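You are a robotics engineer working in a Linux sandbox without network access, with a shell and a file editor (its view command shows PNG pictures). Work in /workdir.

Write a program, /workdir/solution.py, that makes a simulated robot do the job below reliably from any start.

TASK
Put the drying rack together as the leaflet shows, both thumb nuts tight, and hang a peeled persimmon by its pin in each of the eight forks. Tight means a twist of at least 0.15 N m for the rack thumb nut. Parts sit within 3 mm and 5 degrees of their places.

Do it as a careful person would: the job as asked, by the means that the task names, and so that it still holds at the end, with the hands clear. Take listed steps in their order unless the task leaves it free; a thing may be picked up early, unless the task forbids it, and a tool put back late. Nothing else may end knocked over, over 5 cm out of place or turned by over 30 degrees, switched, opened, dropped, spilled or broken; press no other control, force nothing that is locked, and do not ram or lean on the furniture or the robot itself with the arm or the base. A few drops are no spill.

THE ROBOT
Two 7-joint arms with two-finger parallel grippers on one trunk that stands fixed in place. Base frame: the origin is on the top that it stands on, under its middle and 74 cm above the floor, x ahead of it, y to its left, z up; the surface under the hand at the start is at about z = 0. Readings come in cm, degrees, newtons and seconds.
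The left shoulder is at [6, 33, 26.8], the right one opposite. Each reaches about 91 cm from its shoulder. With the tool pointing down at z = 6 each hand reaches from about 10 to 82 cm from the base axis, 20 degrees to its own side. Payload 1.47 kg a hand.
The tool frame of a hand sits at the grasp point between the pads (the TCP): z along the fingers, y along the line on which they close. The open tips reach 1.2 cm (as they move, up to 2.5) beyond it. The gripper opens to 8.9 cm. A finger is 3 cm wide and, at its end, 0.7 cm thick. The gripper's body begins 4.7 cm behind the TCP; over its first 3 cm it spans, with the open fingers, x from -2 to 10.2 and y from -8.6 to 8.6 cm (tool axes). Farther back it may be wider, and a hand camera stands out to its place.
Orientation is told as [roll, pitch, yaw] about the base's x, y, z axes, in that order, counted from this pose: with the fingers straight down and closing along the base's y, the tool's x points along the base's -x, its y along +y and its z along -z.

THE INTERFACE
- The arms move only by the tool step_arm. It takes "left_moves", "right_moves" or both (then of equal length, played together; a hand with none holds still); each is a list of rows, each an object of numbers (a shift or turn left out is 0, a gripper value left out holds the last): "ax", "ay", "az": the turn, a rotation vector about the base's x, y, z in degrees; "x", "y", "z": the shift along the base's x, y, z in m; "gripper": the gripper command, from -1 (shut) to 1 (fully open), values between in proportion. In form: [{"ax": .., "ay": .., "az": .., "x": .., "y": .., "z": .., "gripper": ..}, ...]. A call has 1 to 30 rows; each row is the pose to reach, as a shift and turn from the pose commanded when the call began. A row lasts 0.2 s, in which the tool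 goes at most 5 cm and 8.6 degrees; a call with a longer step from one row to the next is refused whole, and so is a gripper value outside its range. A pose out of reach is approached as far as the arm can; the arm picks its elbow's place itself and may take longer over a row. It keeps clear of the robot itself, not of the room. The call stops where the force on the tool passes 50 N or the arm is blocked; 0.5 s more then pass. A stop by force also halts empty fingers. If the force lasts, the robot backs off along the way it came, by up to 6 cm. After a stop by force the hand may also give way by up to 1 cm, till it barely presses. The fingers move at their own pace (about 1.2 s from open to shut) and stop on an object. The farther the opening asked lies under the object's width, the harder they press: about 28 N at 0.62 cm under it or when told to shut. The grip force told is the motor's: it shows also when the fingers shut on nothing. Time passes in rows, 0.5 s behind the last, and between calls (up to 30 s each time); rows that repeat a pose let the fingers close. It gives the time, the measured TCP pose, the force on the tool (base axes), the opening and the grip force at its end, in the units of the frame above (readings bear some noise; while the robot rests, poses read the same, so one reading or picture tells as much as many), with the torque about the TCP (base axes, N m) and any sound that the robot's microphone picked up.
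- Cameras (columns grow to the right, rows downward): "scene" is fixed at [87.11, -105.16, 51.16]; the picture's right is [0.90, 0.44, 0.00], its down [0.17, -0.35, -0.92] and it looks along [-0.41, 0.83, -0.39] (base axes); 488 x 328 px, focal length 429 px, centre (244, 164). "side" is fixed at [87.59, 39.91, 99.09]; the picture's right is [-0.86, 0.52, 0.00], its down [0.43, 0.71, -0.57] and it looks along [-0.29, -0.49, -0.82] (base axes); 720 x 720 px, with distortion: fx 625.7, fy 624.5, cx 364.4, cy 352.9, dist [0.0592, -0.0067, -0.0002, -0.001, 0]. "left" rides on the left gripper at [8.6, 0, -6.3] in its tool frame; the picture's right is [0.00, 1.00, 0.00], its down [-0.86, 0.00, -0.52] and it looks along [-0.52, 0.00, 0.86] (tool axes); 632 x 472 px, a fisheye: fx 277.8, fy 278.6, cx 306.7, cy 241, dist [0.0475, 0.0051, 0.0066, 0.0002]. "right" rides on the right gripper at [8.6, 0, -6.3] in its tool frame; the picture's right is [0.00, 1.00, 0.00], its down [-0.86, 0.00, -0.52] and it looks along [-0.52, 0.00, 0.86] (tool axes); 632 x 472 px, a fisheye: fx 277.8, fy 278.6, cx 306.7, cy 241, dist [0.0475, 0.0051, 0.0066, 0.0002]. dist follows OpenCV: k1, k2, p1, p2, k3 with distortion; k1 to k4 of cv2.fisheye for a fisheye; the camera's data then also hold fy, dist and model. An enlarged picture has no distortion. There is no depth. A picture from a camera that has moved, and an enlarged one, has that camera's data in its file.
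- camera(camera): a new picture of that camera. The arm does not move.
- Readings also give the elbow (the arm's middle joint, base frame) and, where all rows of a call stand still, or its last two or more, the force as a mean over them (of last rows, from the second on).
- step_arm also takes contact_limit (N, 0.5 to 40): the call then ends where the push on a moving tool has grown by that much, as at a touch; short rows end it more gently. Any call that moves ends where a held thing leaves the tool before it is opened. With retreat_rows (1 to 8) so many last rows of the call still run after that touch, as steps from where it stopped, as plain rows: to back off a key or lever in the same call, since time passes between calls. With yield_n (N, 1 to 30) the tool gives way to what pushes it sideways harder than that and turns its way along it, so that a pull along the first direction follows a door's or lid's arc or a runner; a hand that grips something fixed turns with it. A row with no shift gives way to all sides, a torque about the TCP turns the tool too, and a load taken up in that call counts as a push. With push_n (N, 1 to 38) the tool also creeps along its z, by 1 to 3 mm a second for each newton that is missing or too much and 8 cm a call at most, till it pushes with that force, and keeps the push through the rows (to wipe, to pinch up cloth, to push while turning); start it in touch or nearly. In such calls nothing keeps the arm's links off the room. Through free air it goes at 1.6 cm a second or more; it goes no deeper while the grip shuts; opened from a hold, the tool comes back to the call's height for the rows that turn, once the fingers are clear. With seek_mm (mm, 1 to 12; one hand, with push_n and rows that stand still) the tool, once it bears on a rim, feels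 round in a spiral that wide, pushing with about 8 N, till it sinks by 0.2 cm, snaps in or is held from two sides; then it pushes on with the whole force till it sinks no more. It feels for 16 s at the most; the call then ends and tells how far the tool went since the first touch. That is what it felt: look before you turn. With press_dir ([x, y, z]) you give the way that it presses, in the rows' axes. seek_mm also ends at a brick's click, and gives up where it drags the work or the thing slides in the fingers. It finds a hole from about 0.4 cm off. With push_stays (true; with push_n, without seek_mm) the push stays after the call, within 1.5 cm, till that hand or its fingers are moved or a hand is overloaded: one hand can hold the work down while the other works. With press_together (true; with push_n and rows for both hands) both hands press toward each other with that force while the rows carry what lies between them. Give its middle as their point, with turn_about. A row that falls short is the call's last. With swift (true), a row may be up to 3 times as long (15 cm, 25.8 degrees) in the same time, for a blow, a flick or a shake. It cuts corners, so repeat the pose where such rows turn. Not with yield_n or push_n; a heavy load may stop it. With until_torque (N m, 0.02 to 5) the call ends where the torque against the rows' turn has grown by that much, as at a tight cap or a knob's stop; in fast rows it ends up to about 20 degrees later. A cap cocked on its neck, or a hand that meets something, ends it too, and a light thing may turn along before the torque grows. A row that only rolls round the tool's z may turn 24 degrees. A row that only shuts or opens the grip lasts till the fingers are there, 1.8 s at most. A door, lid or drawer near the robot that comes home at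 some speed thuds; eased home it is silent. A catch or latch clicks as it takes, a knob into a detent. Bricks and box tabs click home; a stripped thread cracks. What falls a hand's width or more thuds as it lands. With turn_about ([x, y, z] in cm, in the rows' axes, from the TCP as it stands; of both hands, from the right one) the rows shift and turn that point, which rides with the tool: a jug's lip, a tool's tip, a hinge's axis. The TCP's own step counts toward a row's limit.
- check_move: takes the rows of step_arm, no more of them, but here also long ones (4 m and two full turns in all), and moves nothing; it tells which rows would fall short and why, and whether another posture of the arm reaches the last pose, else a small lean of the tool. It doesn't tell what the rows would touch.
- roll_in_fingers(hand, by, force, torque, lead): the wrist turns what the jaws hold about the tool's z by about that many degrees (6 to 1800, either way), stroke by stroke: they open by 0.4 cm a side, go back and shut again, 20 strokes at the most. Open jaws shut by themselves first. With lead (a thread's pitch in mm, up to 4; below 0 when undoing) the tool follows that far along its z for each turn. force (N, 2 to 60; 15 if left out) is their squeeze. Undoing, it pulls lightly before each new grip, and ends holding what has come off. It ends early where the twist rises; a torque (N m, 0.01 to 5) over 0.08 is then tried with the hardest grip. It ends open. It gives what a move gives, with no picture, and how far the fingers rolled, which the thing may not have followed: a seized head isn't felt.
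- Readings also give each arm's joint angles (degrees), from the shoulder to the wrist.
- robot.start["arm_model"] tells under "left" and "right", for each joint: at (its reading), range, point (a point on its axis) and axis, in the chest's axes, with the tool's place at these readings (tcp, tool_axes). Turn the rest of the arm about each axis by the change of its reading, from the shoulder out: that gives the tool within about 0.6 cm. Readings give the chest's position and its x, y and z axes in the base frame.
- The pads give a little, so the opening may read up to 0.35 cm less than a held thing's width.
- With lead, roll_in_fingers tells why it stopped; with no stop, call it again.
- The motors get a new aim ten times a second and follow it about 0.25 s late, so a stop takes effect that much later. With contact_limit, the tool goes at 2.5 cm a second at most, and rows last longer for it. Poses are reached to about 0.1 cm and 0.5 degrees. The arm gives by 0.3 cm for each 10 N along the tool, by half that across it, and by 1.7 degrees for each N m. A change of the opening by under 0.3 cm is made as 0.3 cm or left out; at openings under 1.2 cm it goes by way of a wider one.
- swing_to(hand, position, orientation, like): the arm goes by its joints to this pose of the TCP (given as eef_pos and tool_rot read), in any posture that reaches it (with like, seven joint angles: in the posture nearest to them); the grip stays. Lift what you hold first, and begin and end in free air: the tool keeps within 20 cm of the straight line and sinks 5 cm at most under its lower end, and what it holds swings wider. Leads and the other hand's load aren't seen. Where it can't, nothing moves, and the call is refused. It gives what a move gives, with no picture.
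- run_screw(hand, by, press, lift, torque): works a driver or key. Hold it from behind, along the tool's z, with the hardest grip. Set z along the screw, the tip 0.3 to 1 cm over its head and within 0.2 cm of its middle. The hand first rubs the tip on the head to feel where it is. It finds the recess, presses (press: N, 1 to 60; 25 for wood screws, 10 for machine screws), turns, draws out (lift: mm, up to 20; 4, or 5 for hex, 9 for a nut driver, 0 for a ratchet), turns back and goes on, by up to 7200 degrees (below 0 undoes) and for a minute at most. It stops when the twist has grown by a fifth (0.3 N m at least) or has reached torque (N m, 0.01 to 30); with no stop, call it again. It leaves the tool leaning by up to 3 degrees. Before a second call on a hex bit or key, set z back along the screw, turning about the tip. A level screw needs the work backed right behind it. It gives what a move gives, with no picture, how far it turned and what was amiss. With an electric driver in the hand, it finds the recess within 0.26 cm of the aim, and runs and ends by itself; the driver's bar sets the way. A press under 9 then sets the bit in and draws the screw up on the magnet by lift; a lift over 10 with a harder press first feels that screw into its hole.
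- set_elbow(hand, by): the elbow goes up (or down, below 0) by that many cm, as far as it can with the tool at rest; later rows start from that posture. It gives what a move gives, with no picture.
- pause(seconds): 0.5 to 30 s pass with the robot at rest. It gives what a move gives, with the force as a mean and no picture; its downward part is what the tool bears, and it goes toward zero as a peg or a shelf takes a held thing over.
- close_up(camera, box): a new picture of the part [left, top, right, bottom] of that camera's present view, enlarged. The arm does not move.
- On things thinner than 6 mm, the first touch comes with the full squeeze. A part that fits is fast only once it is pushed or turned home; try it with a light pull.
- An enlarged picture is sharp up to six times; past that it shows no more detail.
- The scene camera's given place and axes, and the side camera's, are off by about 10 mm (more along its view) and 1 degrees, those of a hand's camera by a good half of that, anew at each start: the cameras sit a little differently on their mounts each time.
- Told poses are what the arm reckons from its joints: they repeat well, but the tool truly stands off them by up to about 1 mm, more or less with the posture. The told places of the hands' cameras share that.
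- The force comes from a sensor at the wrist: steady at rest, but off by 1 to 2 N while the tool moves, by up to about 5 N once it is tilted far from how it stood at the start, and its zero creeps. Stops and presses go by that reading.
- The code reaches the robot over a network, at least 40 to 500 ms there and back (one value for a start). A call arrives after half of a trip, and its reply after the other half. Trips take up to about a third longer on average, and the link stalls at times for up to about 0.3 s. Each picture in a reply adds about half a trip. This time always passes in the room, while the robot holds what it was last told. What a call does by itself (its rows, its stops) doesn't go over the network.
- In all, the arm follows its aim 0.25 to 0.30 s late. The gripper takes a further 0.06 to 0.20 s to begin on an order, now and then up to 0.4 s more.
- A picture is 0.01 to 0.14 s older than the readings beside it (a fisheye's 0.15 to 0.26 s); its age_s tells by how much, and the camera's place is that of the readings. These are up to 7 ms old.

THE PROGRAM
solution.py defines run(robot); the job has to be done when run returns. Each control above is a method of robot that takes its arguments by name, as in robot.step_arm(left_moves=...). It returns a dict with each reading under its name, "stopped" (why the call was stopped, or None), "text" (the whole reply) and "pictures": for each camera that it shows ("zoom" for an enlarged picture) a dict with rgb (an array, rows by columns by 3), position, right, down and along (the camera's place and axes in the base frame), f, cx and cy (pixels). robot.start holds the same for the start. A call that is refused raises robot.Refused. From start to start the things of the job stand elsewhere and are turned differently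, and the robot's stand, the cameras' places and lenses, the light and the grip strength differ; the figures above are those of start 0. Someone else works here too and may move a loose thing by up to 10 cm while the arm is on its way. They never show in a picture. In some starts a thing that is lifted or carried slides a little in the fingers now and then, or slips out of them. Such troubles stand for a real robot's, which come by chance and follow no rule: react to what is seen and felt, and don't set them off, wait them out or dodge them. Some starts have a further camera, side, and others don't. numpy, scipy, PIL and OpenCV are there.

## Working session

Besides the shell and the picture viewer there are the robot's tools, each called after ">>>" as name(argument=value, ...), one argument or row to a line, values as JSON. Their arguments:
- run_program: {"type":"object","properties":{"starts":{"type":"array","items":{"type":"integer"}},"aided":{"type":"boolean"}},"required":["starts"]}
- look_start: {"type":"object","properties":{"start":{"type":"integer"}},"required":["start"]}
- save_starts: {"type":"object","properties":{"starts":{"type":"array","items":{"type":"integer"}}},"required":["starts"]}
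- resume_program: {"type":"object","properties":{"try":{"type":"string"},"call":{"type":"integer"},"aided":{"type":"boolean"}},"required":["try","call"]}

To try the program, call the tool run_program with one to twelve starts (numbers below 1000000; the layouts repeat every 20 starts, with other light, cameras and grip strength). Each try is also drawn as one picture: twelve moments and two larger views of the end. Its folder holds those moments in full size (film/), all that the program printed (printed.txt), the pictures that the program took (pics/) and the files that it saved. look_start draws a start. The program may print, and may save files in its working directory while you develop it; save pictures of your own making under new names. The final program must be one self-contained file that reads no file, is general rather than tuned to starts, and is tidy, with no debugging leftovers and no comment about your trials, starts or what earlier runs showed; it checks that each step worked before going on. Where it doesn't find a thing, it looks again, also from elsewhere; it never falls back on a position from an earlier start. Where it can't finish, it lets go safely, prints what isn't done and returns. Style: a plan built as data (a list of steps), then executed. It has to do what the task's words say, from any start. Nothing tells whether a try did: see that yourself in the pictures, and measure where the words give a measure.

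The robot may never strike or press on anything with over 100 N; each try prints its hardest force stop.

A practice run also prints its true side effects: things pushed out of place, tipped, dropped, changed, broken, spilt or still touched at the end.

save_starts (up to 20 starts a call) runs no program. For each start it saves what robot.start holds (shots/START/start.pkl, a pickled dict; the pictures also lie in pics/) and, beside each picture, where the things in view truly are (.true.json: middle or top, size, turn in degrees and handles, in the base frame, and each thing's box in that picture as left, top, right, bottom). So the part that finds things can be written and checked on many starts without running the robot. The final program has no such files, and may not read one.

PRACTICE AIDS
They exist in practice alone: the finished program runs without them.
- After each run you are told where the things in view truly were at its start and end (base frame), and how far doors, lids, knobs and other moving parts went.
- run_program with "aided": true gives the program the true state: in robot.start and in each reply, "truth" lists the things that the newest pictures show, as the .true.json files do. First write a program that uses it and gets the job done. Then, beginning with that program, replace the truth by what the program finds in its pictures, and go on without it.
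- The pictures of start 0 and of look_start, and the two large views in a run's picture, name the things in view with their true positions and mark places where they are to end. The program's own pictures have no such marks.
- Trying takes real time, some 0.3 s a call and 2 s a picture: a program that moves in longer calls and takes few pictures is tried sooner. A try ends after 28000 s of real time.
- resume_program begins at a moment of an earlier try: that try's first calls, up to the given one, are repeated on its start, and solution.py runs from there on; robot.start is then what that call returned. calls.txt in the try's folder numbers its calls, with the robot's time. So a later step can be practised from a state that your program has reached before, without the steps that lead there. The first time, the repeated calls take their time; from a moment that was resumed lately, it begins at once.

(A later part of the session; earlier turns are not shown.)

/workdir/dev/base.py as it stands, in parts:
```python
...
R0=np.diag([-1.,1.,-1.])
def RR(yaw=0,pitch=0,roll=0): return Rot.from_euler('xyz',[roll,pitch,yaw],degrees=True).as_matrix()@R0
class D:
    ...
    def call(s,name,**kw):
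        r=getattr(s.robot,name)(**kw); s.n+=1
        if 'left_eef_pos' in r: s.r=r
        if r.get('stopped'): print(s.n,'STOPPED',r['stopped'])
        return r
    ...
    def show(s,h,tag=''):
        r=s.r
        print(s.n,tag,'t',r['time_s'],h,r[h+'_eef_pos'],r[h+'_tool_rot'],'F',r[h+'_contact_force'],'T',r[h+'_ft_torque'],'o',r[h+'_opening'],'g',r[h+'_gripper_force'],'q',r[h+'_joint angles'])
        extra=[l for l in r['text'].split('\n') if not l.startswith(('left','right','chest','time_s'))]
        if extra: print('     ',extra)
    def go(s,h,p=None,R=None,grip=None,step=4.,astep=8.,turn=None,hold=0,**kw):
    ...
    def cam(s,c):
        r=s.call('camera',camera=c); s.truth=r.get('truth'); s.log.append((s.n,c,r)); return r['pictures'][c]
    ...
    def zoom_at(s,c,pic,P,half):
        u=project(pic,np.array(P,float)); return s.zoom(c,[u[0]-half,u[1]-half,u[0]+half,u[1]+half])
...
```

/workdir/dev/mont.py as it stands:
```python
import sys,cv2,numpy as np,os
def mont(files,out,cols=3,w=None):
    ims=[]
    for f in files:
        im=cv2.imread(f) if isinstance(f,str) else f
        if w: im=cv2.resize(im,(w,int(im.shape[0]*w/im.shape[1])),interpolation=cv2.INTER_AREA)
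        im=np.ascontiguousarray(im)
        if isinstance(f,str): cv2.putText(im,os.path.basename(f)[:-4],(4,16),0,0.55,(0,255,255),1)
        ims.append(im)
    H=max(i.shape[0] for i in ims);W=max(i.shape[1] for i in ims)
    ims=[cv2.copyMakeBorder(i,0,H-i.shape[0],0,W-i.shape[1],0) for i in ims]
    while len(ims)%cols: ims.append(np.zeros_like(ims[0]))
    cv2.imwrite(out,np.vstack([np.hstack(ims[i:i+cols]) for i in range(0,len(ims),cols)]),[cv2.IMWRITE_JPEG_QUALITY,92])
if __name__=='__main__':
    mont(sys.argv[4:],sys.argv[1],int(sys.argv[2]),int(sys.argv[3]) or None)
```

View /tmp/v/m.jpg

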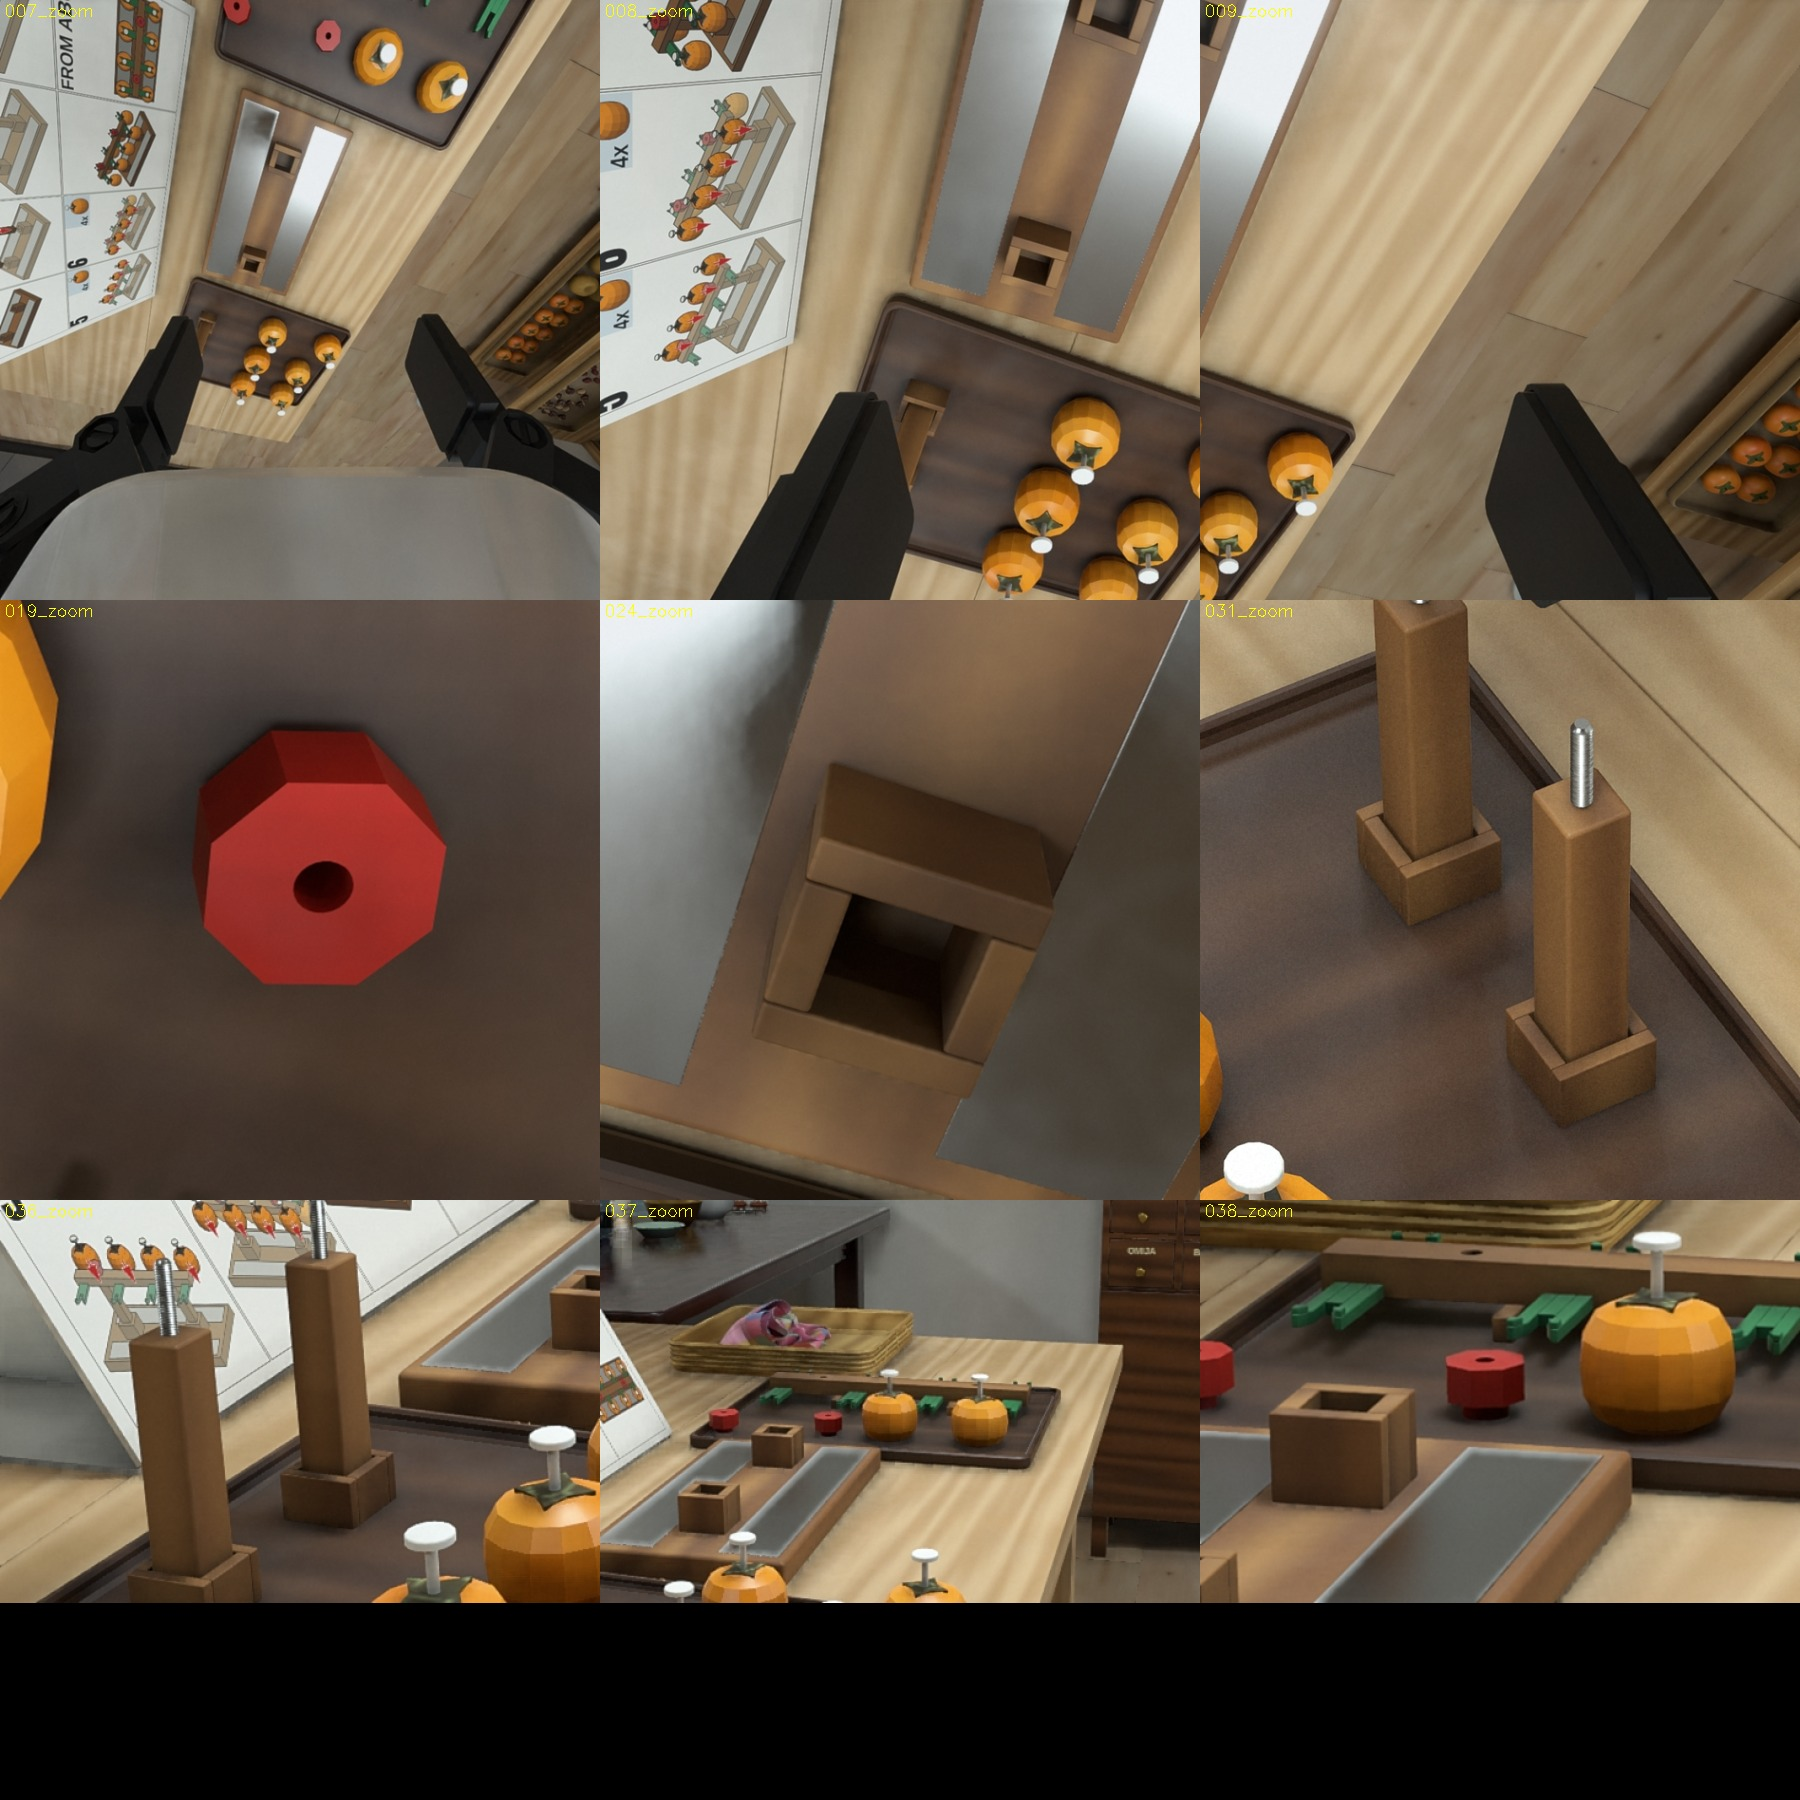

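```bash
cd /workdir && cat > /tmp/a.py <<'E'
import json,pickle
import numpy as np
for s in range(20):
    d=pickle.load(open(f'shots/{s}/start.pkl','rb'))
    p=d['pictures']['left']; q=d['pictures']['right']
    print(s,d['left_joint angles'],d['right_joint angles'],np.round(p['position']-d['left_eef_pos'],1),np.round(p['along'],2),p['f'],p['rgb'].shape[:2],np.round(q['position']-d['right_eef_pos'],1),q['f'])
for s in (8,17):
    for t in json.load(open(f'shots/{s}/pics/000_left.true.json'))['things']:
        if 'nut' in t['name']: print(s,t)
E
python3 /tmp/a.py
```

```text
0 [48.1, -15.1, -9.8, 120.6, -2.7, 74.2, -140.7] [-46.1, -15.1, -1.9, 122.5, -0.5, 72.6, 132.2] [-8.6  0.   6.3] [ 0.52  0.   -0.86] 277.8 (472, 632) [-8.6  0.   6.3] 277.8
1 [26.9, -4.4, 2.8, 118.8, 0.3, 65.6, -150.4] [85.1, -37.6, -59.3, 126.5, -32.6, 77.1, -140.1] [-8.6  0.   6.3] [ 0.52 -0.   -0.86] 277.8 (472, 632) [-8.6 -0.   6.3] 277.8
2 [38.4, -17.4, -15.2, 127.8, -4.8, 69.1, -154.4] [81.8, -30.0, -48.1, 120.2, -22.2, 81.5, -138.7] [-8.6  0.   6.3] [ 0.52  0.   -0.86] 277.8 (472, 632) [-8.6  0.   6.3] 277.8
3 [61.3, -25.3, -23.3, 122.8, -9.8, 80.8, -138.3] [79.9, -32.9, -46.4, 121.2, -23.2, 83.3, -138.7] [-8.6 -0.   6.3] [ 0.52 -0.   -0.86] 277.8 (472, 632) [-8.6 -0.   6.4] 277.8
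4 [38.5, -15.9, -14.8, 127.3, -4.4, 68.1, -154.1] [81.1, -29.4, -48.8, 123.5, -22.2, 77.9, -139.1] [-8.6 -0.1  6.3] [ 0.52  0.   -0.86] 277.8 (472, 632) [-8.6 -0.   6.4] 277.8
5 [39.2, -12.1, -13.6, 125.9, -3.1, 65.9, -152.8] [59.5, -28.9, -23.1, 127.5, -11.1, 79.6, -139.0] [-8.6 -0.   6.3] [ 0.52  0.   -0.86] 277.8 (472, 632) [-8.6  0.   6.3] 277.8
6 [48.5, -15.7, -10.4, 120.5, -2.9, 75.0, -140.8] [85.1, -36.1, -50.7, 113.7, -27.1, 90.9, -140.1] [-8.7 -0.   6.3] [ 0.52  0.   -0.86] 277.8 (472, 632) [-8.6  0.   6.4] 277.8
7 [60.6, -23.1, -22.8, 125.4, -9.0, 76.3, -138.4] [73.9, -41.9, -41.9, 125.2, -26.6, 88.7, -139.3] [-8.6 -0.   6.3] [ 0.52  0.   -0.86] 277.8 (472, 632) [-8.6 -0.   6.3] 277.8
8 [40.2, -9.7, -12.6, 120.9, -2.3, 68.6, -151.5] [92.5, -30.7, -63.6, 122.5, -28.3, 74.3, -139.2] [-8.6  0.   6.3] [ 0.52 -0.   -0.86] 277.8 (472, 632) [-8.6  0.   6.3] 277.8
9 [43.9, -17.5, -7.3, 117.4, -2.3, 80.0, -142.5] [76.4, -38.2, -44.6, 125.3, -25.9, 84.6, -138.6] [-8.6 -0.   6.3] [ 0.52  0.   -0.86] 277.8 (472, 632) [-8.7 -0.   6.3] 277.8
10 [61.2, -24.8, -22.9, 120.9, -9.5, 82.3, -138.5] [69.9, -18.8, -108.3, 98.4, -18.4, 76.2, 145.2] [-8.6 -0.   6.3] [ 0.52  0.   -0.86] 277.8 (472, 632) [-8.6  0.   6.3] 277.8
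11 [61.2, -23.9, -23.0, 123.5, -9.4, 78.8, -138.3] [76.8, -37.0, -43.8, 122.1, -24.7, 86.7, -139.1] [-8.6  0.   6.3] [ 0.52  0.   -0.85] 277.8 (472, 632) [-8.6  0.   6.4] 277.8
12 [48.4, -15.6, -10.2, 119.9, -2.9, 75.5, -140.7] [76.6, -38.6, -43.2, 121.9, -25.3, 88.5, -138.9] [-8.6 -0.   6.3] [ 0.52  0.   -0.86] 277.8 (472, 632) [-8.6  0.   6.3] 277.8
13 [42.6, -15.8, -5.3, 113.6, -1.5, 82.1, -142.3] [-29.3, -16.6, -21.8, 115.3, -6.1, 80.2, 130.8] [-8.6 -0.   6.3] [ 0.52  0.   -0.86] 277.8 (472, 632) [-8.6  0.   6.3] 277.8
14 [61.4, -26.0, -23.5, 123.8, -10.2, 80.4, -138.3] [60.9, -28.3, -23.6, 125.2, -11.1, 81.2, -138.5] [-8.7  0.   6.3] [ 0.52  0.   -0.86] 277.8 (472, 632) [-8.6  0.   6.3] 277.8
15 [39.7, -13.6, -13.8, 120.9, -3.4, 72.4, -152.7] [78.6, -34.6, -45.3, 121.6, -24.0, 84.8, -138.9] [-8.6  0.   6.3] [ 0.52  0.   -0.86] 277.8 (472, 632) [-8.6 -0.   6.3] 277.8
16 [61.5, -27.8, -24.3, 127.0, -11.3, 78.8, -138.1] [82.0, -29.7, -48.1, 119.7, -21.9, 81.8, -138.8] [-8.6  0.   6.3] [ 0.52 -0.   -0.86] 277.8 (472, 632) [-8.6 -0.   6.4] 277.8
17 [25.2, 6.0, 11.7, 110.8, -1.4, 63.4, -142.5] [73.4, -43.3, -42.4, 127.5, -27.6, 87.6, -138.9] [-8.6  0.   6.3] [ 0.52  0.   -0.86] 277.8 (472, 632) [-8.6  0.   6.4] 277.8
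18 [51.2, -8.3, -22.1, 120.3, -3.4, 67.5, -149.5] [78.2, -19.5, -65.1, 119.0, -18.7, 70.5, -159.1] [-8.6  0.   6.3] [ 0.52 -0.   -0.86] 277.8 (472, 632) [-8.6  0.   6.3] 277.8
19 [40.9, -6.9, -11.5, 116.1, -1.5, 70.8, -150.0] [59.6, -40.2, -23.5, 127.4, -14.9, 90.5, -138.9] [-8.6  0.   6.3] [ 0.52  0.   -0.86] 277.8 (472, 632) [-8.6 -0.   6.3] 277.8
8 {'name': 'rack thumb nut', 'centre': [40.2, 16.1, 1.5], 'size': [2.8, 2.8, 1.9], 'yaw': 10.0, 'tilt': 0, 'foot_top_z': [0.5, 2.4], 'box': [313, 112, 340, 140]}
8 {'name': 'rack thumb nut', 'centre': [35.9, 6.0, 1.3], 'size': [2.8, 2.8, 1.9], 'yaw': -16.0, 'tilt': 90, 'foot_top_z': [-0.5, 3.1], 'box': [214, 74, 240, 103]}
17 {'name': 'rack thumb nut', 'centre': [46.3, 7.9, 1.5], 'size': [2.8, 2.8, 1.9], 'yaw': 162.0, 'tilt': 0, 'foot_top_z': [0.5, 2.4], 'box': [341, 166, 369, 195]}
17 {'name': 'rack thumb nut', 'centre': [40.8, -3.6, 1.3], 'size': [2.8, 2.8, 1.9], 'yaw': -177.0, 'tilt': 90, 'foot_top_z': [-0.5, 3.1], 'box': [226, 114, 252, 143]}
```

```bash
cd /workdir && cat >> dev/base.py <<'E'
SH={'left':np.array([6,33.]),'right':np.array([6,-33.])}
def azim(h,p): return math.degrees(math.atan2(p[1]-SH[h][1],p[0]-SH[h][0]))
def like(h,p,yaw):
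    az=azim(h,p); w=(yaw-az)%360-180
    return [-az,0,0,110,0,75,w] if h=='left' else [az,0,0,110,0,75,-w]
def dump(d,name='log.pkl'):
    pickle.dump(d.log,open(name,'wb'))
E
cat > dev/e2.py <<'E'
def view(d,h,target,yaw,dist,pitch=0,half=None,off=0):
    R=Rot.from_euler('z',yaw,degrees=True).as_matrix()@Rot.from_euler('y',pitch,degrees=True).as_matrix()@R0
    camp=R@np.array([8.6,0,-6.3]); along=R@np.array([-math.sin(math.radians(31.1-off)),0,math.cos(math.radians(31.1-off))])
    p=np.array(target,float)-along*dist-camp
    d.go(h,p,R,hold=3); d.show(h)
    pic=d.cam(h)
    if half: d.zoom_at(h,pic,target,half)
    return pic
def run(robot):
    d=D(robot)
    d.go('right',[42,-40,36]); d.show('right')
    d.go('left',[42,25,36]); d.show('left')
    for h,p in (('right',[45,-40,36]),('left',[45,25,36])):
        r=d.call('swing_to',hand=h,position=p,orientation=[0,0,180],like=like(h,p,180)); d.show(h,'swing')
    d.go('left',[55,-2,32],RR(180,-15),hold=3); d.show('left')
    pic=d.cam('left')
    d.zoom_at('left',pic,[25,-6,13],130)
    for P in ([30,-22,6],[30,-12,6],[30,-2,6],[30,9,6],[22,8,17]):
        d.zoom_at('left',pic,P,32)
    for yaw,pitch in ((180,0),(100,0),(40,10),(260,20),(180,25)):
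        pic=view(d,'left',[51.8,-4.5,3],yaw,26,pitch,off=15)
        d.zoom_at('left',pic,[51.8,-4.5,3],150)
        d.zoom_at('left',pic,[45,-4,4],40)
        d.zoom_at('left',pic,[59,-5,4],40)
    for yaw,pitch in ((180,0),(90,0),(60,-15),(180,25),(260,10)):
        pic=view(d,'left',[52,25,3],yaw,24,pitch,off=15)
        d.zoom_at('left',pic,[52,24,3],160)
        d.zoom_at('left',pic,[48,22.5,2],40)
        d.zoom_at('left',pic,[54.2,15.4,4],50)
        d.zoom_at('left',pic,[47.7,14.1,1.5],30)
    d.go('left',[45,30,30],RR(180))
    for yaw,pitch in ((180,0),(90,0),(270,0),(180,25)):
        pic=view(d,'right',[47,-38,6],yaw,30,pitch,off=15)
        d.zoom_at('right',pic,[50,-38,6],140)
        d.zoom_at('right',pic,[41.5,-42.5,8],70)
    dump(d)
E
cat dev/base.py dev/e2.py > solution.py
```

```text
(no output)
```

>>> run_program(
  starts=[2],
  aided=true,
)

```text
start 2: the program crashed; ended at 30 s after 40 calls; force stops 0; side effects: none; picture: runs/004_start2/film.png
truly, at the start (base frame, cm): drying rack base middle [51.8, -4.5, 2.4], turned 176.0 degrees; rack post middle [41.5, -42.5, 7.1], turned 90.0 degrees; rack post middle [41.5, -33.5, 7.1], turned 90.0 degrees; fork rail middle [52.0, 27.4, 2.3], turned -179.0 degrees; peeled persimmon middle [62.5, -46.2, 3.8], turned 90.0 degrees; peeled persimmon middle [62.5, -38.0, 3.8], turned 127.0 degrees; peeled persimmon middle [66.8, -21.9, 3.3], turned 14.0 degrees; peeled persimmon middle [53.5, -46.2, 3.8], turned -159.0 degrees; peeled persimmon middle [53.5, -38.0, 3.8], turned -122.0 degrees; peeled persimmon middle [53.5, -29.8, 3.8], turned -85.0 degrees; peeled persimmon middle [62.7, 15.5, 3.8], turned -47.0 degrees; peeled persimmon middle [54.2, 15.4, 3.8], turned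 -10.0 degrees; rack thumb nut middle [47.7, 14.1, 1.5], turned -91.0 degrees; rack thumb nut middle [39.6, 12.3, 1.5], turned -151.0 degrees; fork rail tray middle [52.1, 22.4, 0.8], turned 91.0 degrees; drying rack leaflet middle [24.2, -6.5, 13.3], turned 92.0 degrees
truly, at the end (base frame, cm): drying rack base middle [51.8, -4.5, 2.4], turned 176.0 degrees; rack post middle [41.5, -42.5, 7.1], turned 90.0 degrees; rack post middle [41.5, -33.5, 7.1], turned 90.0 degrees; fork rail middle [52.0, 27.4, 2.3], turned -179.0 degrees; peeled persimmon middle [62.5, -46.2, 3.8], turned 90.0 degrees; peeled persimmon middle [62.5, -38.0, 3.8], turned 127.0 degrees; peeled persimmon middle [66.8, -21.9, 3.3], turned 14.0 degrees; peeled persimmon middle [53.5, -46.2, 3.8], turned -159.0 degrees; peeled persimmon middle [53.5, -38.0, 3.8], turned -122.0 degrees; peeled persimmon middle [53.5, -29.8, 3.8], turned -85.0 degrees; peeled persimmon middle [62.7, 15.5, 3.8], turned -47.0 degrees; peeled persimmon middle [54.2, 15.4, 3.8], turned -10.0 degrees; rack thumb nut middle [47.7, 14.1, 1.5], turned -91.0 degrees; rack thumb nut middle [39.6, 12.3, 1.5], turned -151.0 degrees; drying rack leaflet middle [24.2, -6.5, 13.3], turned 92.0 degrees; fork rail tray middle [52.1, 22.4, 0.8], turned 91.0 degrees
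5.2, -160.7]
3 swing t 6.8 right [45.07, -40.02, 35.98] [0.1, -0.1, -180.0] F [0.4, 0.3, 0.1] T [-0.04, 0.07, 0.0] o 8.88 g 0.0 q [-9.3, -15.5, -0.7, 111.3, -0.3, 84.2, -10.0]
4 swing t 11.0 left [44.99, 25.02, 35.98] [-0.2, 0.0, -179.8] F [0.0, -0.1, 0.2] T [0.02, 0.01, 0.0] o 8.88 g 0.0 q [11.5, -15.2, 0.2, 111.1, -0.1, 84.2, 11.8]
5  t 13.5 left [54.67, -1.19, 32.18] [0.4, -14.3, 179.8] F [0.2, -0.2, 0.2] T [0.03, 0.02, 0.0] o 8.88 g 0.0 q [29.6, 53.1, 9.3, 20.2, 1.3, 118.6, 36.3]
13  t 16.6 left [50.36, -4.41, 21.6] [0.0, -0.1, 179.8] F [0.1, -0.1, 0.1] T [0.03, 0.01, 0.0] o 8.88 g 0.0 q [31.3, 22.3, 10.7, 90.1, -4.3, 68.1, 42.7]
18  t 20.2 left [51.59, -3.18, 21.65] [-0.3, 0.0, 100.3] F [0.0, -0.1, 0.1] T [0.03, 0.01, 0.0] o 8.88 g 0.1 q [21.1, 23.4, 21.5, 89.8, -9.2, 68.4, -35.4]
23  t 23.5 left [55.32, -1.53, 21.2] [0.3, 10.0, 40.0] F [0.2, 0.0, 0.0] T [0.0, 0.03, 0.0] o 8.88 g 0.0 q [8.9, 33.0, 31.6, 79.1, -7.2, 74.7, -101.4]
28  t 27.7 left [51.94, -8.64, 20.37] [3.1, 16.9, -54.0] F [0.1, 0.1, 0.1] T [-0.02, 0.01, 0.0] o 8.88 g 0.1 q [27.7, 73.5, 95.9, 30.8, -88.0, 124.2, -175.2]
33  t 29.0 left [51.54, -8.34, 20.29] [3.7, 16.8, -57.9] F [0.1, 0.4, 0.2] T [-0.05, 0.01, 0.02] o 8.88 g 0.1 q [22.7, 73.8, 96.8, 40.1, -86.5, 123.8, -174.7]
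38  t 30.2 left [51.5, -7.15, 20.22] [2.7, 16.7, -61.2] F [0.3, 0.6, 0.0] T [-0.07, 0.03, 0.03] o 8.88 g 0.0 q [17.1, 74.3, 98.2, 47.9, -84.7, 123.4, -175.0]
Traceback (most recent call last):
  File "solution.py", line 96, in run
    d.zoom_at('left',pic,[52,24,3],160)
    ~~~~~~~~~^^^^^^^^^^^^^^^^^^^^^^^^^^
  File "solution.py", line 49, in zoom_at
    u=project(pic,np.array(P,float)); return s.zoom(c,[u[0]-half,u[1]-half,u[0]+half,u[1]+half])
                                             ~~~~~~^^^^^^^^^^^^^^^^^^^^^^^^^^^^^^^^^^^^^^^^^^^^^
  File "solution.py", line 47, in zoom
    r=s.call('close_up',camera=c,box=[int(b) for b in box]); s.log.append((s.n,c,r)); return r['pictures']['zoom']
  File "solution.py", line 9, in call
    r=getattr(s.robot,name)(**kw); s.n+=1
Refused: -173 is not a number from 0 to 472
```

```bash
cd /workdir; ls runs/*start2/ runs/*start2/pics/*png | xargs -n1 basename | tr '\n' ' '; cat runs/*start2/printed.txt | cut -c1-220
```

```text
000_left.png 000_right.png 000_scene.png 000_side.png 008_left.png 009_zoom.png 010_zoom.png 011_zoom.png 012_zoom.png 013_zoom.png 014_zoom.png 016_left.png 017_zoom.png 018_zoom.png 019_zoom.png 022_left.png 023_zoom.png 024_zoom.png 025_zoom.png 027_left.png 028_zoom.png 029_zoom.png 030_zoom.png 033_left.png 034_zoom.png 035_zoom.png 036_zoom.png 038_left.png 039_zoom.png 040_zoom.png 041_zoom.png 043_left.png : calls.txt film film.png pics printed.txt solution.py 1  t 2.0 right [42.01, -40.0, 36.01] [0.1, -0.1, -0.1] F [-0.1, 0.0, 0.3] T [0.0, -0.01, -0.01] o 8.88 g 0.1 q [67.7, -45.4, -50.3, 113.9, -33.5, 97.5, -157.4]
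2  t 3.2 left [41.92, 25.01, 36.02] [-0.1, -0.2, 0.0] F [-0.5, -0.2, 0.3] T [0.04, -0.07, 0.01] o 8.88 g 0.0 q [35.6, -22.5, -18.2, 116.2, -6.9, 85.2, -160.7]
3 swing t 6.8 right [45.07, -40.02, 35.98] [0.1, -0.1, -180.0] F [0.4, 0.3, 0.1] T [-0.04, 0.07, 0.0] o 8.88 g 0.0 q [-9.3, -15.5, -0.7, 111.3, -0.3, 84.2, -10.0]
4 swing t 11.0 left [44.99, 25.02, 35.98] [-0.2, 0.0, -179.8] F [0.0, -0.1, 0.2] T [0.02, 0.01, 0.0] o 8.88 g 0.0 q [11.5, -15.2, 0.2, 111.1, -0.1, 84.2, 11.8]
5  t 13.5 left [54.67, -1.19, 32.18] [0.4, -14.3, 179.8] F [0.2, -0.2, 0.2] T [0.03, 0.02, 0.0] o 8.88 g 0.0 q [29.6, 53.1, 9.3, 20.2, 1.3, 118.6, 36.3]
13  t 16.6 left [50.36, -4.41, 21.6] [0.0, -0.1, 179.8] F [0.1, -0.1, 0.1] T [0.03, 0.01, 0.0] o 8.88 g 0.0 q [31.3, 22.3, 10.7, 90.1, -4.3, 68.1, 42.7]
18  t 20.2 left [51.59, -3.18, 21.65] [-0.3, 0.0, 100.3] F [0.0, -0.1, 0.1] T [0.03, 0.01, 0.0] o 8.88 g 0.1 q [21.1, 23.4, 21.5, 89.8, -9.2, 68.4, -35.4]
23  t 23.5 left [55.32, -1.53, 21.2] [0.3, 10.0, 40.0] F [0.2, 0.0, 0.0] T [0.0, 0.03, 0.0] o 8.88 g 0.0 q [8.9, 33.0, 31.6, 79.1, -7.2, 74.7, -101.4]
28  t 27.7 left [51.94, -8.64, 20.37] [3.1, 16.9, -54.0] F [0.1, 0.1, 0.1] T [-0.02, 0.01, 0.0] o 8.88 g 0.1 q [27.7, 73.5, 95.9, 30.8, -88.0, 124.2, -175.2]
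33  t 29.0 left [51.54, -8.34, 20.29] [3.7, 16.8, -57.9] F [0.1, 0.4, 0.2] T [-0.05, 0.01, 0.02] o 8.88 g 0.1 q [22.7, 73.8, 96.8, 40.1, -86.5, 123.8, -174.7]
38  t 30.2 left [51.5, -7.15, 20.22] [2.7, 16.7, -61.2] F [0.3, 0.6, 0.0] T [-0.07, 0.03, 0.03] o 8.88 g 0.0 q [17.1, 74.3, 98.2, 47.9, -84.7, 123.4, -175.0]
Traceback (most recent call last):
  File "solution.py", line 96, in run
    d.zoom_at('left',pic,[52,24,3],160)
    ~~~~~~~~~^^^^^^^^^^^^^^^^^^^^^^^^^^
  File "solution.py", line 49, in zoom_at
    u=project(pic,np.array(P,float)); return s.zoom(c,[u[0]-half,u[1]-half,u[0]+half,u[1]+half])
                                             ~~~~~~^^^^^^^^^^^^^^^^^^^^^^^^^^^^^^^^^^^^^^^^^^^^^
  File "solution.py", line 47, in zoom
    r=s.call('close_up',camera=c,box=[int(b) for b in box]); s.log.append((s.n,c,r)); return r['pictures']['zoom']
  File "solution.py", line 9, in call
    r=getattr(s.robot,name)(**kw); s.n+=1
Refused: -173 is not a number from 0 to 472
```

```bash
cd /workdir/runs/004_start2/pics; python3 - <<'E'
import sys; sys.path.insert(0,'/workdir/dev')
from mont import mont
import cv2
mont([cv2.imread(f'{n:03d}_zoom.png')[::-1,::-1] for n in (9,10,11,12,13,14)],'/tmp/v/m.jpg',3,560)
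E
```

```text
(no output)
```

View /tmp/v/m.jpg

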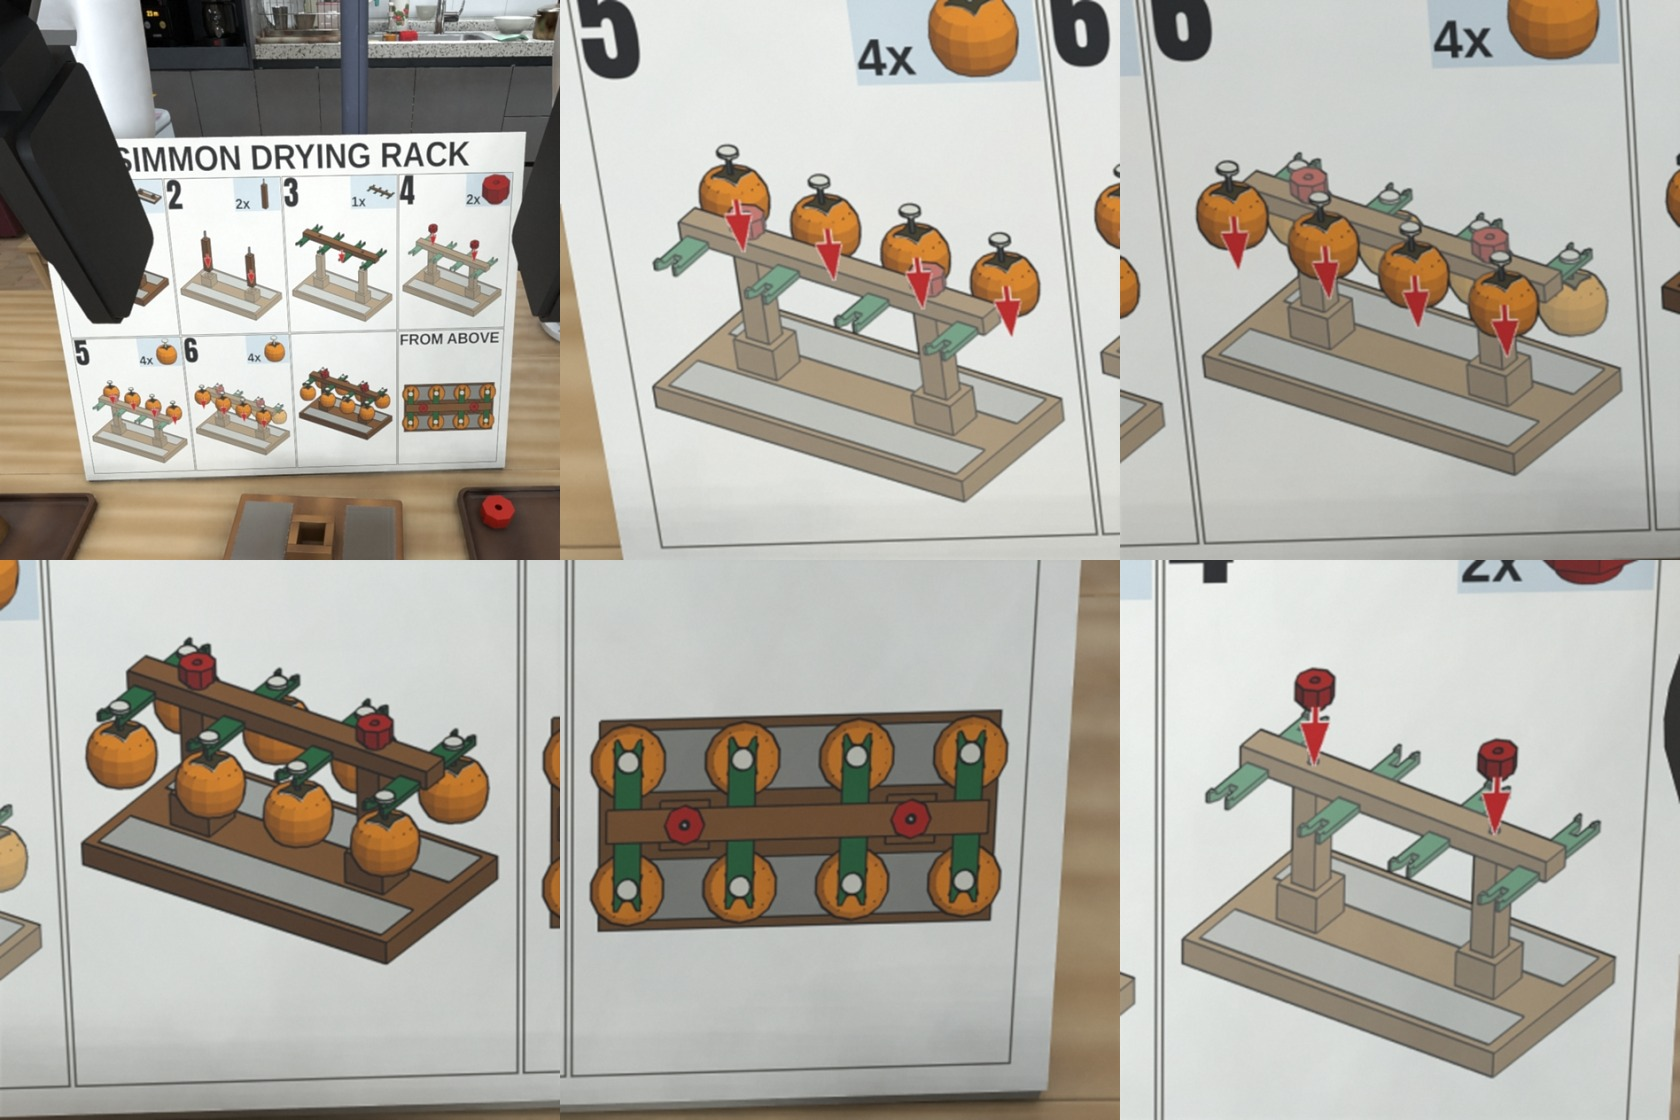

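```bash
cd /workdir && cat > dev/base.py <<'E'
import numpy as np, cv2, math, pickle
from scipy.spatial.transform import Rotation as Rot
R0=np.diag([-1.,1.,-1.])
def rv(v): return Rot.from_rotvec(np.asarray(v,float),degrees=True).as_matrix()
def RR(yaw=0,pitch=0,roll=0): return Rot.from_euler('xyz',[roll,pitch,yaw],degrees=True).as_matrix()@R0
SH={'left':np.array([6,33.]),'right':np.array([6,-33.])}
def azim(h,p): return math.degrees(math.atan2(p[1]-SH[h][1],p[0]-SH[h][0]))
def wrap(a,m=360): return (a+m/2)%m-m/2
def split(R):
    z=R[:,2]; ax=np.cross([0,0,-1.],z); s=np.linalg.norm(ax)
    t=ax/s*math.degrees(math.atan2(s,-z[2])) if s>1e-9 else np.zeros(3)
    Y=rv(t).T@R@R0
    return t,math.degrees(math.atan2(Y[1,0],Y[0,0]))
def like(h,p,yaw):
    az=azim(h,p); w=(yaw-az)%360-180
    return [-az,0,0,110,0,75,w] if h=='left' else [az,0,0,110,0,75,-w]
class D:
    def __init__(s,robot):
        s.robot=robot; s.r=robot.start; s.n=0; s.log=[]
    def call(s,name,**kw):
        r=getattr(s.robot,name)(**kw); s.n+=1
        if 'left_eef_pos' in r: s.r=r
        if r.get('stopped'): print(s.n,'STOPPED',r['stopped'])
        return r
    def pos(s,h): return np.array(s.r[h+'_eef_pos'],float)
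    def rot(s,h):
        a=s.r[h+'_tool_rot']; return RR(a[2],a[1],a[0])
    def show(s,h,tag=''):
        r=s.r
        print(s.n,tag,'t',r['time_s'],h[0],r[h+'_eef_pos'],r[h+'_tool_rot'],'F',r[h+'_contact_force'],'T',r[h+'_ft_torque'],'o',r[h+'_opening'],'g',r[h+'_gripper_force'],'q',[round(q) for q in r[h+'_joint angles']])
        extra=[l for l in r['text'].split('\n') if not l.startswith(('left','right','chest','time_s'))]
        if extra: print('     ',extra)
    def go(s,h,p=None,R=None,grip=None,step=4.,astep=7.5,hold=0,**kw):
        p0=s.pos(h); Rc=s.rot(h)
        p=p0 if p is None else np.array(p,float); R=Rc if R is None else R
        t0,y0=split(Rc); t1,y1=split(R)
        y0=azim(h,p0)+180+wrap(y0-azim(h,p0)-180); y1=azim(h,p)+180+wrap(y1-azim(h,p)-180)
        n=max(1,math.ceil(np.linalg.norm(p-p0)/step),math.ceil((abs(y1-y0)+np.linalg.norm(t1-t0))/astep))
        poses=[(p0+(p-p0)*f,rv(t0+(t1-t0)*f)@RR(y0+(y1-y0)*f)) for f in np.arange(n+1)/n]
        poses+=[poses[-1]]*hold
        for k in range(0,len(poses)-1,20):
            pa,Ra=poses[k]; rows=[]
            for pb,Rb in poses[k+1:k+21]:
                d=(pb-pa)/100; w=Rot.from_matrix(Rb@Ra.T).as_rotvec(degrees=True)
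                row=dict(x=d[0],y=d[1],z=d[2],ax=w[0],ay=w[1],az=w[2])
                if grip is not None: row['gripper']=grip
                rows.append({k:float(v) for k,v in row.items()})
            r=s.call('step_arm',**{h+'_moves':rows},**kw)
            if r.get('stopped'): break
        return r
    def by(s,h,d,**kw): return s.go(h,s.pos(h)+np.array(d,float),**kw)
    def grip(s,h,w):
        g=float(np.clip(w/8.9*2-1,-1,1))
        return s.call('step_arm',**{h+'_moves':[{'gripper':g}]})
    def cam(s,c):
        r=s.call('camera',camera=c); s.truth=r.get('truth'); s.log.append((s.n,c,r,{k:v for k,v in s.r.items() if k!='pictures'})); return r['pictures'][c]
    def zoom(s,c,box):
        r=s.call('close_up',camera=c,box=[int(b) for b in box]); s.log.append((s.n,c,r,{k:v for k,v in s.r.items() if k!='pictures'})); return r['pictures']['zoom']
    def zoom_at(s,c,pic,P,half):
        u=project(pic,np.array(P,float)); H,W=pic['rgb'].shape[:2]
        u=np.clip(u,[half,half],[W-half,H-half])
        return s.zoom(c,[u[0]-half,u[1]-half,u[0]+half,u[1]+half])
    def prepare(s):
        s.go('right',[42,-40,36]); s.go('left',[42,25,36])
        for h,p in (('right',[45,-40,36]),('left',[45,25,36])):
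            s.call('swing_to',hand=h,position=p,orientation=[0,0,180],like=like(h,p,180))
def project(pic,P):
    P=np.asarray(P,float); q=P-np.asarray(pic['position'])
    x=q@np.asarray(pic['right']); y=q@np.asarray(pic['down']); z=q@np.asarray(pic['along'])
    f=pic['f']; fy=pic.get('fy',f); m=pic.get('model')
    if m=='fisheye':
        k=pic['dist']; r=np.hypot(x,y)+1e-12; t=np.arctan2(r,z); t2=t*t
        td=t*(1+t2*(k[0]+t2*(k[1]+t2*(k[2]+t2*k[3])))); a=x/r*td; b=y/r*td
    else:
        a=x/z; b=y/z
        if m=='radial':
            k1,k2,p1,p2,k3=pic['dist']; r2=a*a+b*b; g=1+r2*(k1+r2*(k2+r2*k3))
            a,b=a*g+2*p1*a*b+p2*(r2+2*a*a), b*g+p1*(r2+2*b*b)+2*p2*a*b
    return np.stack([pic['cx']+f*a,pic['cy']+fy*b],-1)
def dump(d,name='log.pkl'):
    pickle.dump(d.log,open(name,'wb'))
def view(d,h,target,yaw,dist,pitch=0,off=0):
    R=RR(yaw,pitch)
    camp=R@np.array([8.6,0,-6.3]); along=R@np.array([-math.sin(math.radians(31.1-off)),0,math.cos(math.radians(31.1-off))])
    p=np.array(target,float)-along*dist-camp
    d.go(h,p,R,hold=3); print('  err',np.round(d.pos(h)-p,2),end=' '); d.show(h)
    return d.cam(h)
E
cat > dev/e2.py <<'E'
def run(robot):
    d=D(robot); d.prepare()
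    for yaw,pitch in ((180,0),(100,0),(20,0),(260,0),(180,25)):
        pic=view(d,'left',[51.8,-4.5,3],yaw,24,pitch,off=15)
        d.zoom_at('left',pic,[51.8,-4.5,3],170)
        d.zoom_at('left',pic,[44,-4,4],40)
        d.zoom_at('left',pic,[60,-5,4],40)
    for yaw,pitch in ((180,0),(90,0),(30,0),(180,25),(270,0)):
        pic=view(d,'left',[52,24,3],yaw,24,pitch,off=15)
        d.zoom_at('left',pic,[52,24,3],170)
        d.zoom_at('left',pic,[48,22.5,2],40)
        d.zoom_at('left',pic,[54.2,15.4,4],50)
        d.zoom_at('left',pic,[47.7,14.1,1.5],30)
    d.go('left',[45,30,30],RR(180))
    for yaw,pitch in ((180,0),(90,0),(270,0),(180,25)):
        pic=view(d,'right',[47,-38,6],yaw,30,pitch,off=15)
        d.zoom_at('right',pic,[50,-38,6],140)
        d.zoom_at('right',pic,[41.5,-42.5,8],70)
    dump(d)
E
cat dev/base.py dev/e2.py > solution.py
```

```text
(no output)
```

>>> run_program(
  starts=[2],
)

```text
start 2: the program ran to its end; ended at 91 s after 81 calls; force stops 0; side effects: none; picture: runs/005_start2/film.png
truly, at the start (base frame, cm): drying rack base middle [51.8, -4.5, 2.4], turned 176.0 degrees; rack post middle [41.5, -42.5, 7.1], turned 90.0 degrees; rack post middle [41.5, -33.5, 7.1], turned 90.0 degrees; fork rail middle [52.0, 27.4, 2.3], turned -179.0 degrees; peeled persimmon middle [62.5, -46.2, 3.8], turned 90.0 degrees; peeled persimmon middle [62.5, -38.0, 3.8], turned 127.0 degrees; peeled persimmon middle [66.8, -21.9, 3.3], turned 14.0 degrees; peeled persimmon middle [53.5, -46.2, 3.8], turned -159.0 degrees; peeled persimmon middle [53.5, -38.0, 3.8], turned -122.0 degrees; peeled persimmon middle [53.5, -29.8, 3.8], turned -85.0 degrees; peeled persimmon middle [62.7, 15.5, 3.8], turned -47.0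 degrees; peeled persimmon middle [54.2, 15.4, 3.8], turned -10.0 degrees; rack thumb nut middle [47.7, 14.1, 1.5], turned -91.0 degrees; rack thumb nut middle [39.6, 12.3, 1.5], turned -151.0 degrees; fork rail tray middle [52.1, 22.4, 0.8], turned 91.0 degrees; drying rack leaflet middle [24.2, -6.5, 13.3], turned 92.0 degrees
truly, at the end (base frame, cm): drying rack base middle [51.8, -4.5, 2.4], turned 176.0 degrees; rack post middle [41.5, -42.5, 7.1], turned 90.0 degrees; rack post middle [41.5, -33.5, 7.1], turned 90.0 degrees; fork rail middle [52.0, 27.4, 2.3], turned -179.0 degrees; peeled persimmon middle [62.5, -46.2, 3.8], turned 90.0 degrees; peeled persimmon middle [62.5, -38.0, 3.8], turned 127.0 degrees; peeled persimmon middle [66.8, -21.9, 3.3], turned 14.0 degrees; peeled persimmon middle [53.5, -46.2, 3.8], turned -159.0 degrees; peeled persimmon middle [53.5, -38.0, 3.8], turned -122.0 degrees; peeled persimmon middle [53.5, -29.8, 3.8], turned -85.0 degrees; peeled persimmon middle [62.7, 15.5, 3.8], turned -47.0 degrees; peeled persimmon middle [54.2, 15.4, 3.8], turned -10.0 degrees; rack thumb nut middle [47.7, 14.1, 1.5], turned -91.0 degrees; rack thumb nut middle [39.6, 12.3, 1.5], turned -151.0 degrees; persimmon tray middle [52.5, -38.0, 1.3], turned 90.0 degrees; fork rail tray middle [52.1, 22.4, 0.8], turned 91.0 degrees
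  err [ 0.01  0.03 -0.01] 7  t 24.2 l [49.87, -4.47, 19.75] [0.2, 0.0, 179.9] F [-0.1, 0.1, -0.1] T [-0.01, -0.03, 0.0] o 8.88 g 0.1 q [28, 22, 16, 93, -6, 65, 44]
  err [-0.01 -0.02  0.02] 12  t 28.1 l [51.45, -2.61, 19.78] [-0.1, 0.1, 100.1] F [0.0, 0.0, -0.1] T [0.01, 0.01, 0.0] o 8.88 g 0.0 q [16, 24, 26, 93, -11, 65, -34]
  err [ 0.04  0.   -0.03] 17  t 31.9 l [53.67, -3.83, 19.73] [0.2, -0.1, 20.2] F [-0.1, 0.0, -0.1] T [0.0, -0.01, 0.0] o 8.88 g 0.1 q [9, 32, 38, 85, -21, 70, -110]
  err [-0.07 -0.01  0.03] 23  t 40.9 l [51.39, -6.42, 19.79] [-0.2, 0.0, -100.1] F [0.1, 0.1, -0.1] T [-0.01, 0.02, 0.01] o 8.88 g 0.0 q [41, 27, 0, 86, 0, 68, 121]
  err [-0.01 -0.02  0.03] 28  t 45.5 l [42.95, -4.52, 17.4] [0.3, 25.2, -179.7] F [-0.4, 0.0, 0.1] T [0.01, -0.05, 0.01] o 8.88 g 0.1 q [45, 5, 6, 126, -34, 37, 76]
  err [ 0.02  0.05 -0.05] 33  t 48.8 l [50.08, 24.05, 19.71] [0.0, -0.5, 179.6] F [-0.2, 0.0, 0.1] T [-0.01, -0.03, 0.01] o 8.88 g 0.0 q [25, -2, -14, 124, 0, 58, 11]
  err [ 0.03  0.01 -0.01] 39  t 53.2 l [52.03, 25.95, 19.75] [-0.1, 0.2, 90.1] F [0.2, 0.2, 0.0] T [-0.02, 0.01, 0.0] o 8.88 g 0.0 q [23, 1, -14, 121, 0, 58, -82]
  err [0.01 0.01 0.06] 45  t 56.8 l [53.69, 24.98, 19.82] [0.0, 0.3, 30.2] F [0.0, 0.2, 0.1] T [-0.03, 0.0, 0.02] o 8.88 g 0.0 q [21, 5, -11, 117, 1, 59, -141]
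  err [-0.02  0.   -0.02] 52  t 64.1 l [43.14, 24.0, 17.35] [-0.1, 24.9, 179.8] F [-0.2, 0.0, 0.0] T [0.01, -0.01, 0.0] o 8.88 g 0.1 q [7, -27, 9, 162, -7, 22, 22]
  err [-0.01 -0.02  0.  ] 58  t 69.1 l [51.99, 22.04, 19.76] [0.1, -0.2, -90.2] F [-0.3, 0.2, -0.1] T [-0.03, -0.03, 0.0] o 8.88 g 0.1 q [-4, 2, 18, 119, -1, 58, 104]
  err [-0.1   0.03 -0.  ] 65  t 74.5 r [46.62, -37.97, 28.52] [0.0, 0.0, -180.0] F [-0.1, 0.6, 0.3] T [-0.08, -0.01, -0.01] o 8.88 g 0.2 q [-7, -13, 0, 122, 0, 72, -7]
  err [ 0.04 -0.04 -0.02] 69  t 78.7 r [47.04, -37.76, 28.5] [-0.1, 0.0, 90.0] F [0.0, 0.0, 0.2] T [0.01, -0.03, 0.0] o 8.88 g 0.1 q [-15, -13, 8, 121, 2, 72, 82]
  err [0.03 0.   0.07] 74  t 85.9 r [47.03, -38.28, 28.59] [0.0, 0.0, -89.8] F [-0.3, -0.1, 0.4] T [0.02, -0.05, 0.0] o 8.88 g 0.0 q [2, -13, -9, 121, -2, 72, -96]
  err [-0.01  0.01 -0.03] 78  t 90.6 r [37.22, -37.99, 26.26] [-0.1, 24.9, 179.6] F [0.0, 0.3, 0.1] T [-0.02, 0.01, -0.02] o 8.88 g 0.0 q [-17, -54, 4, 161, 12, 49, -19]
```

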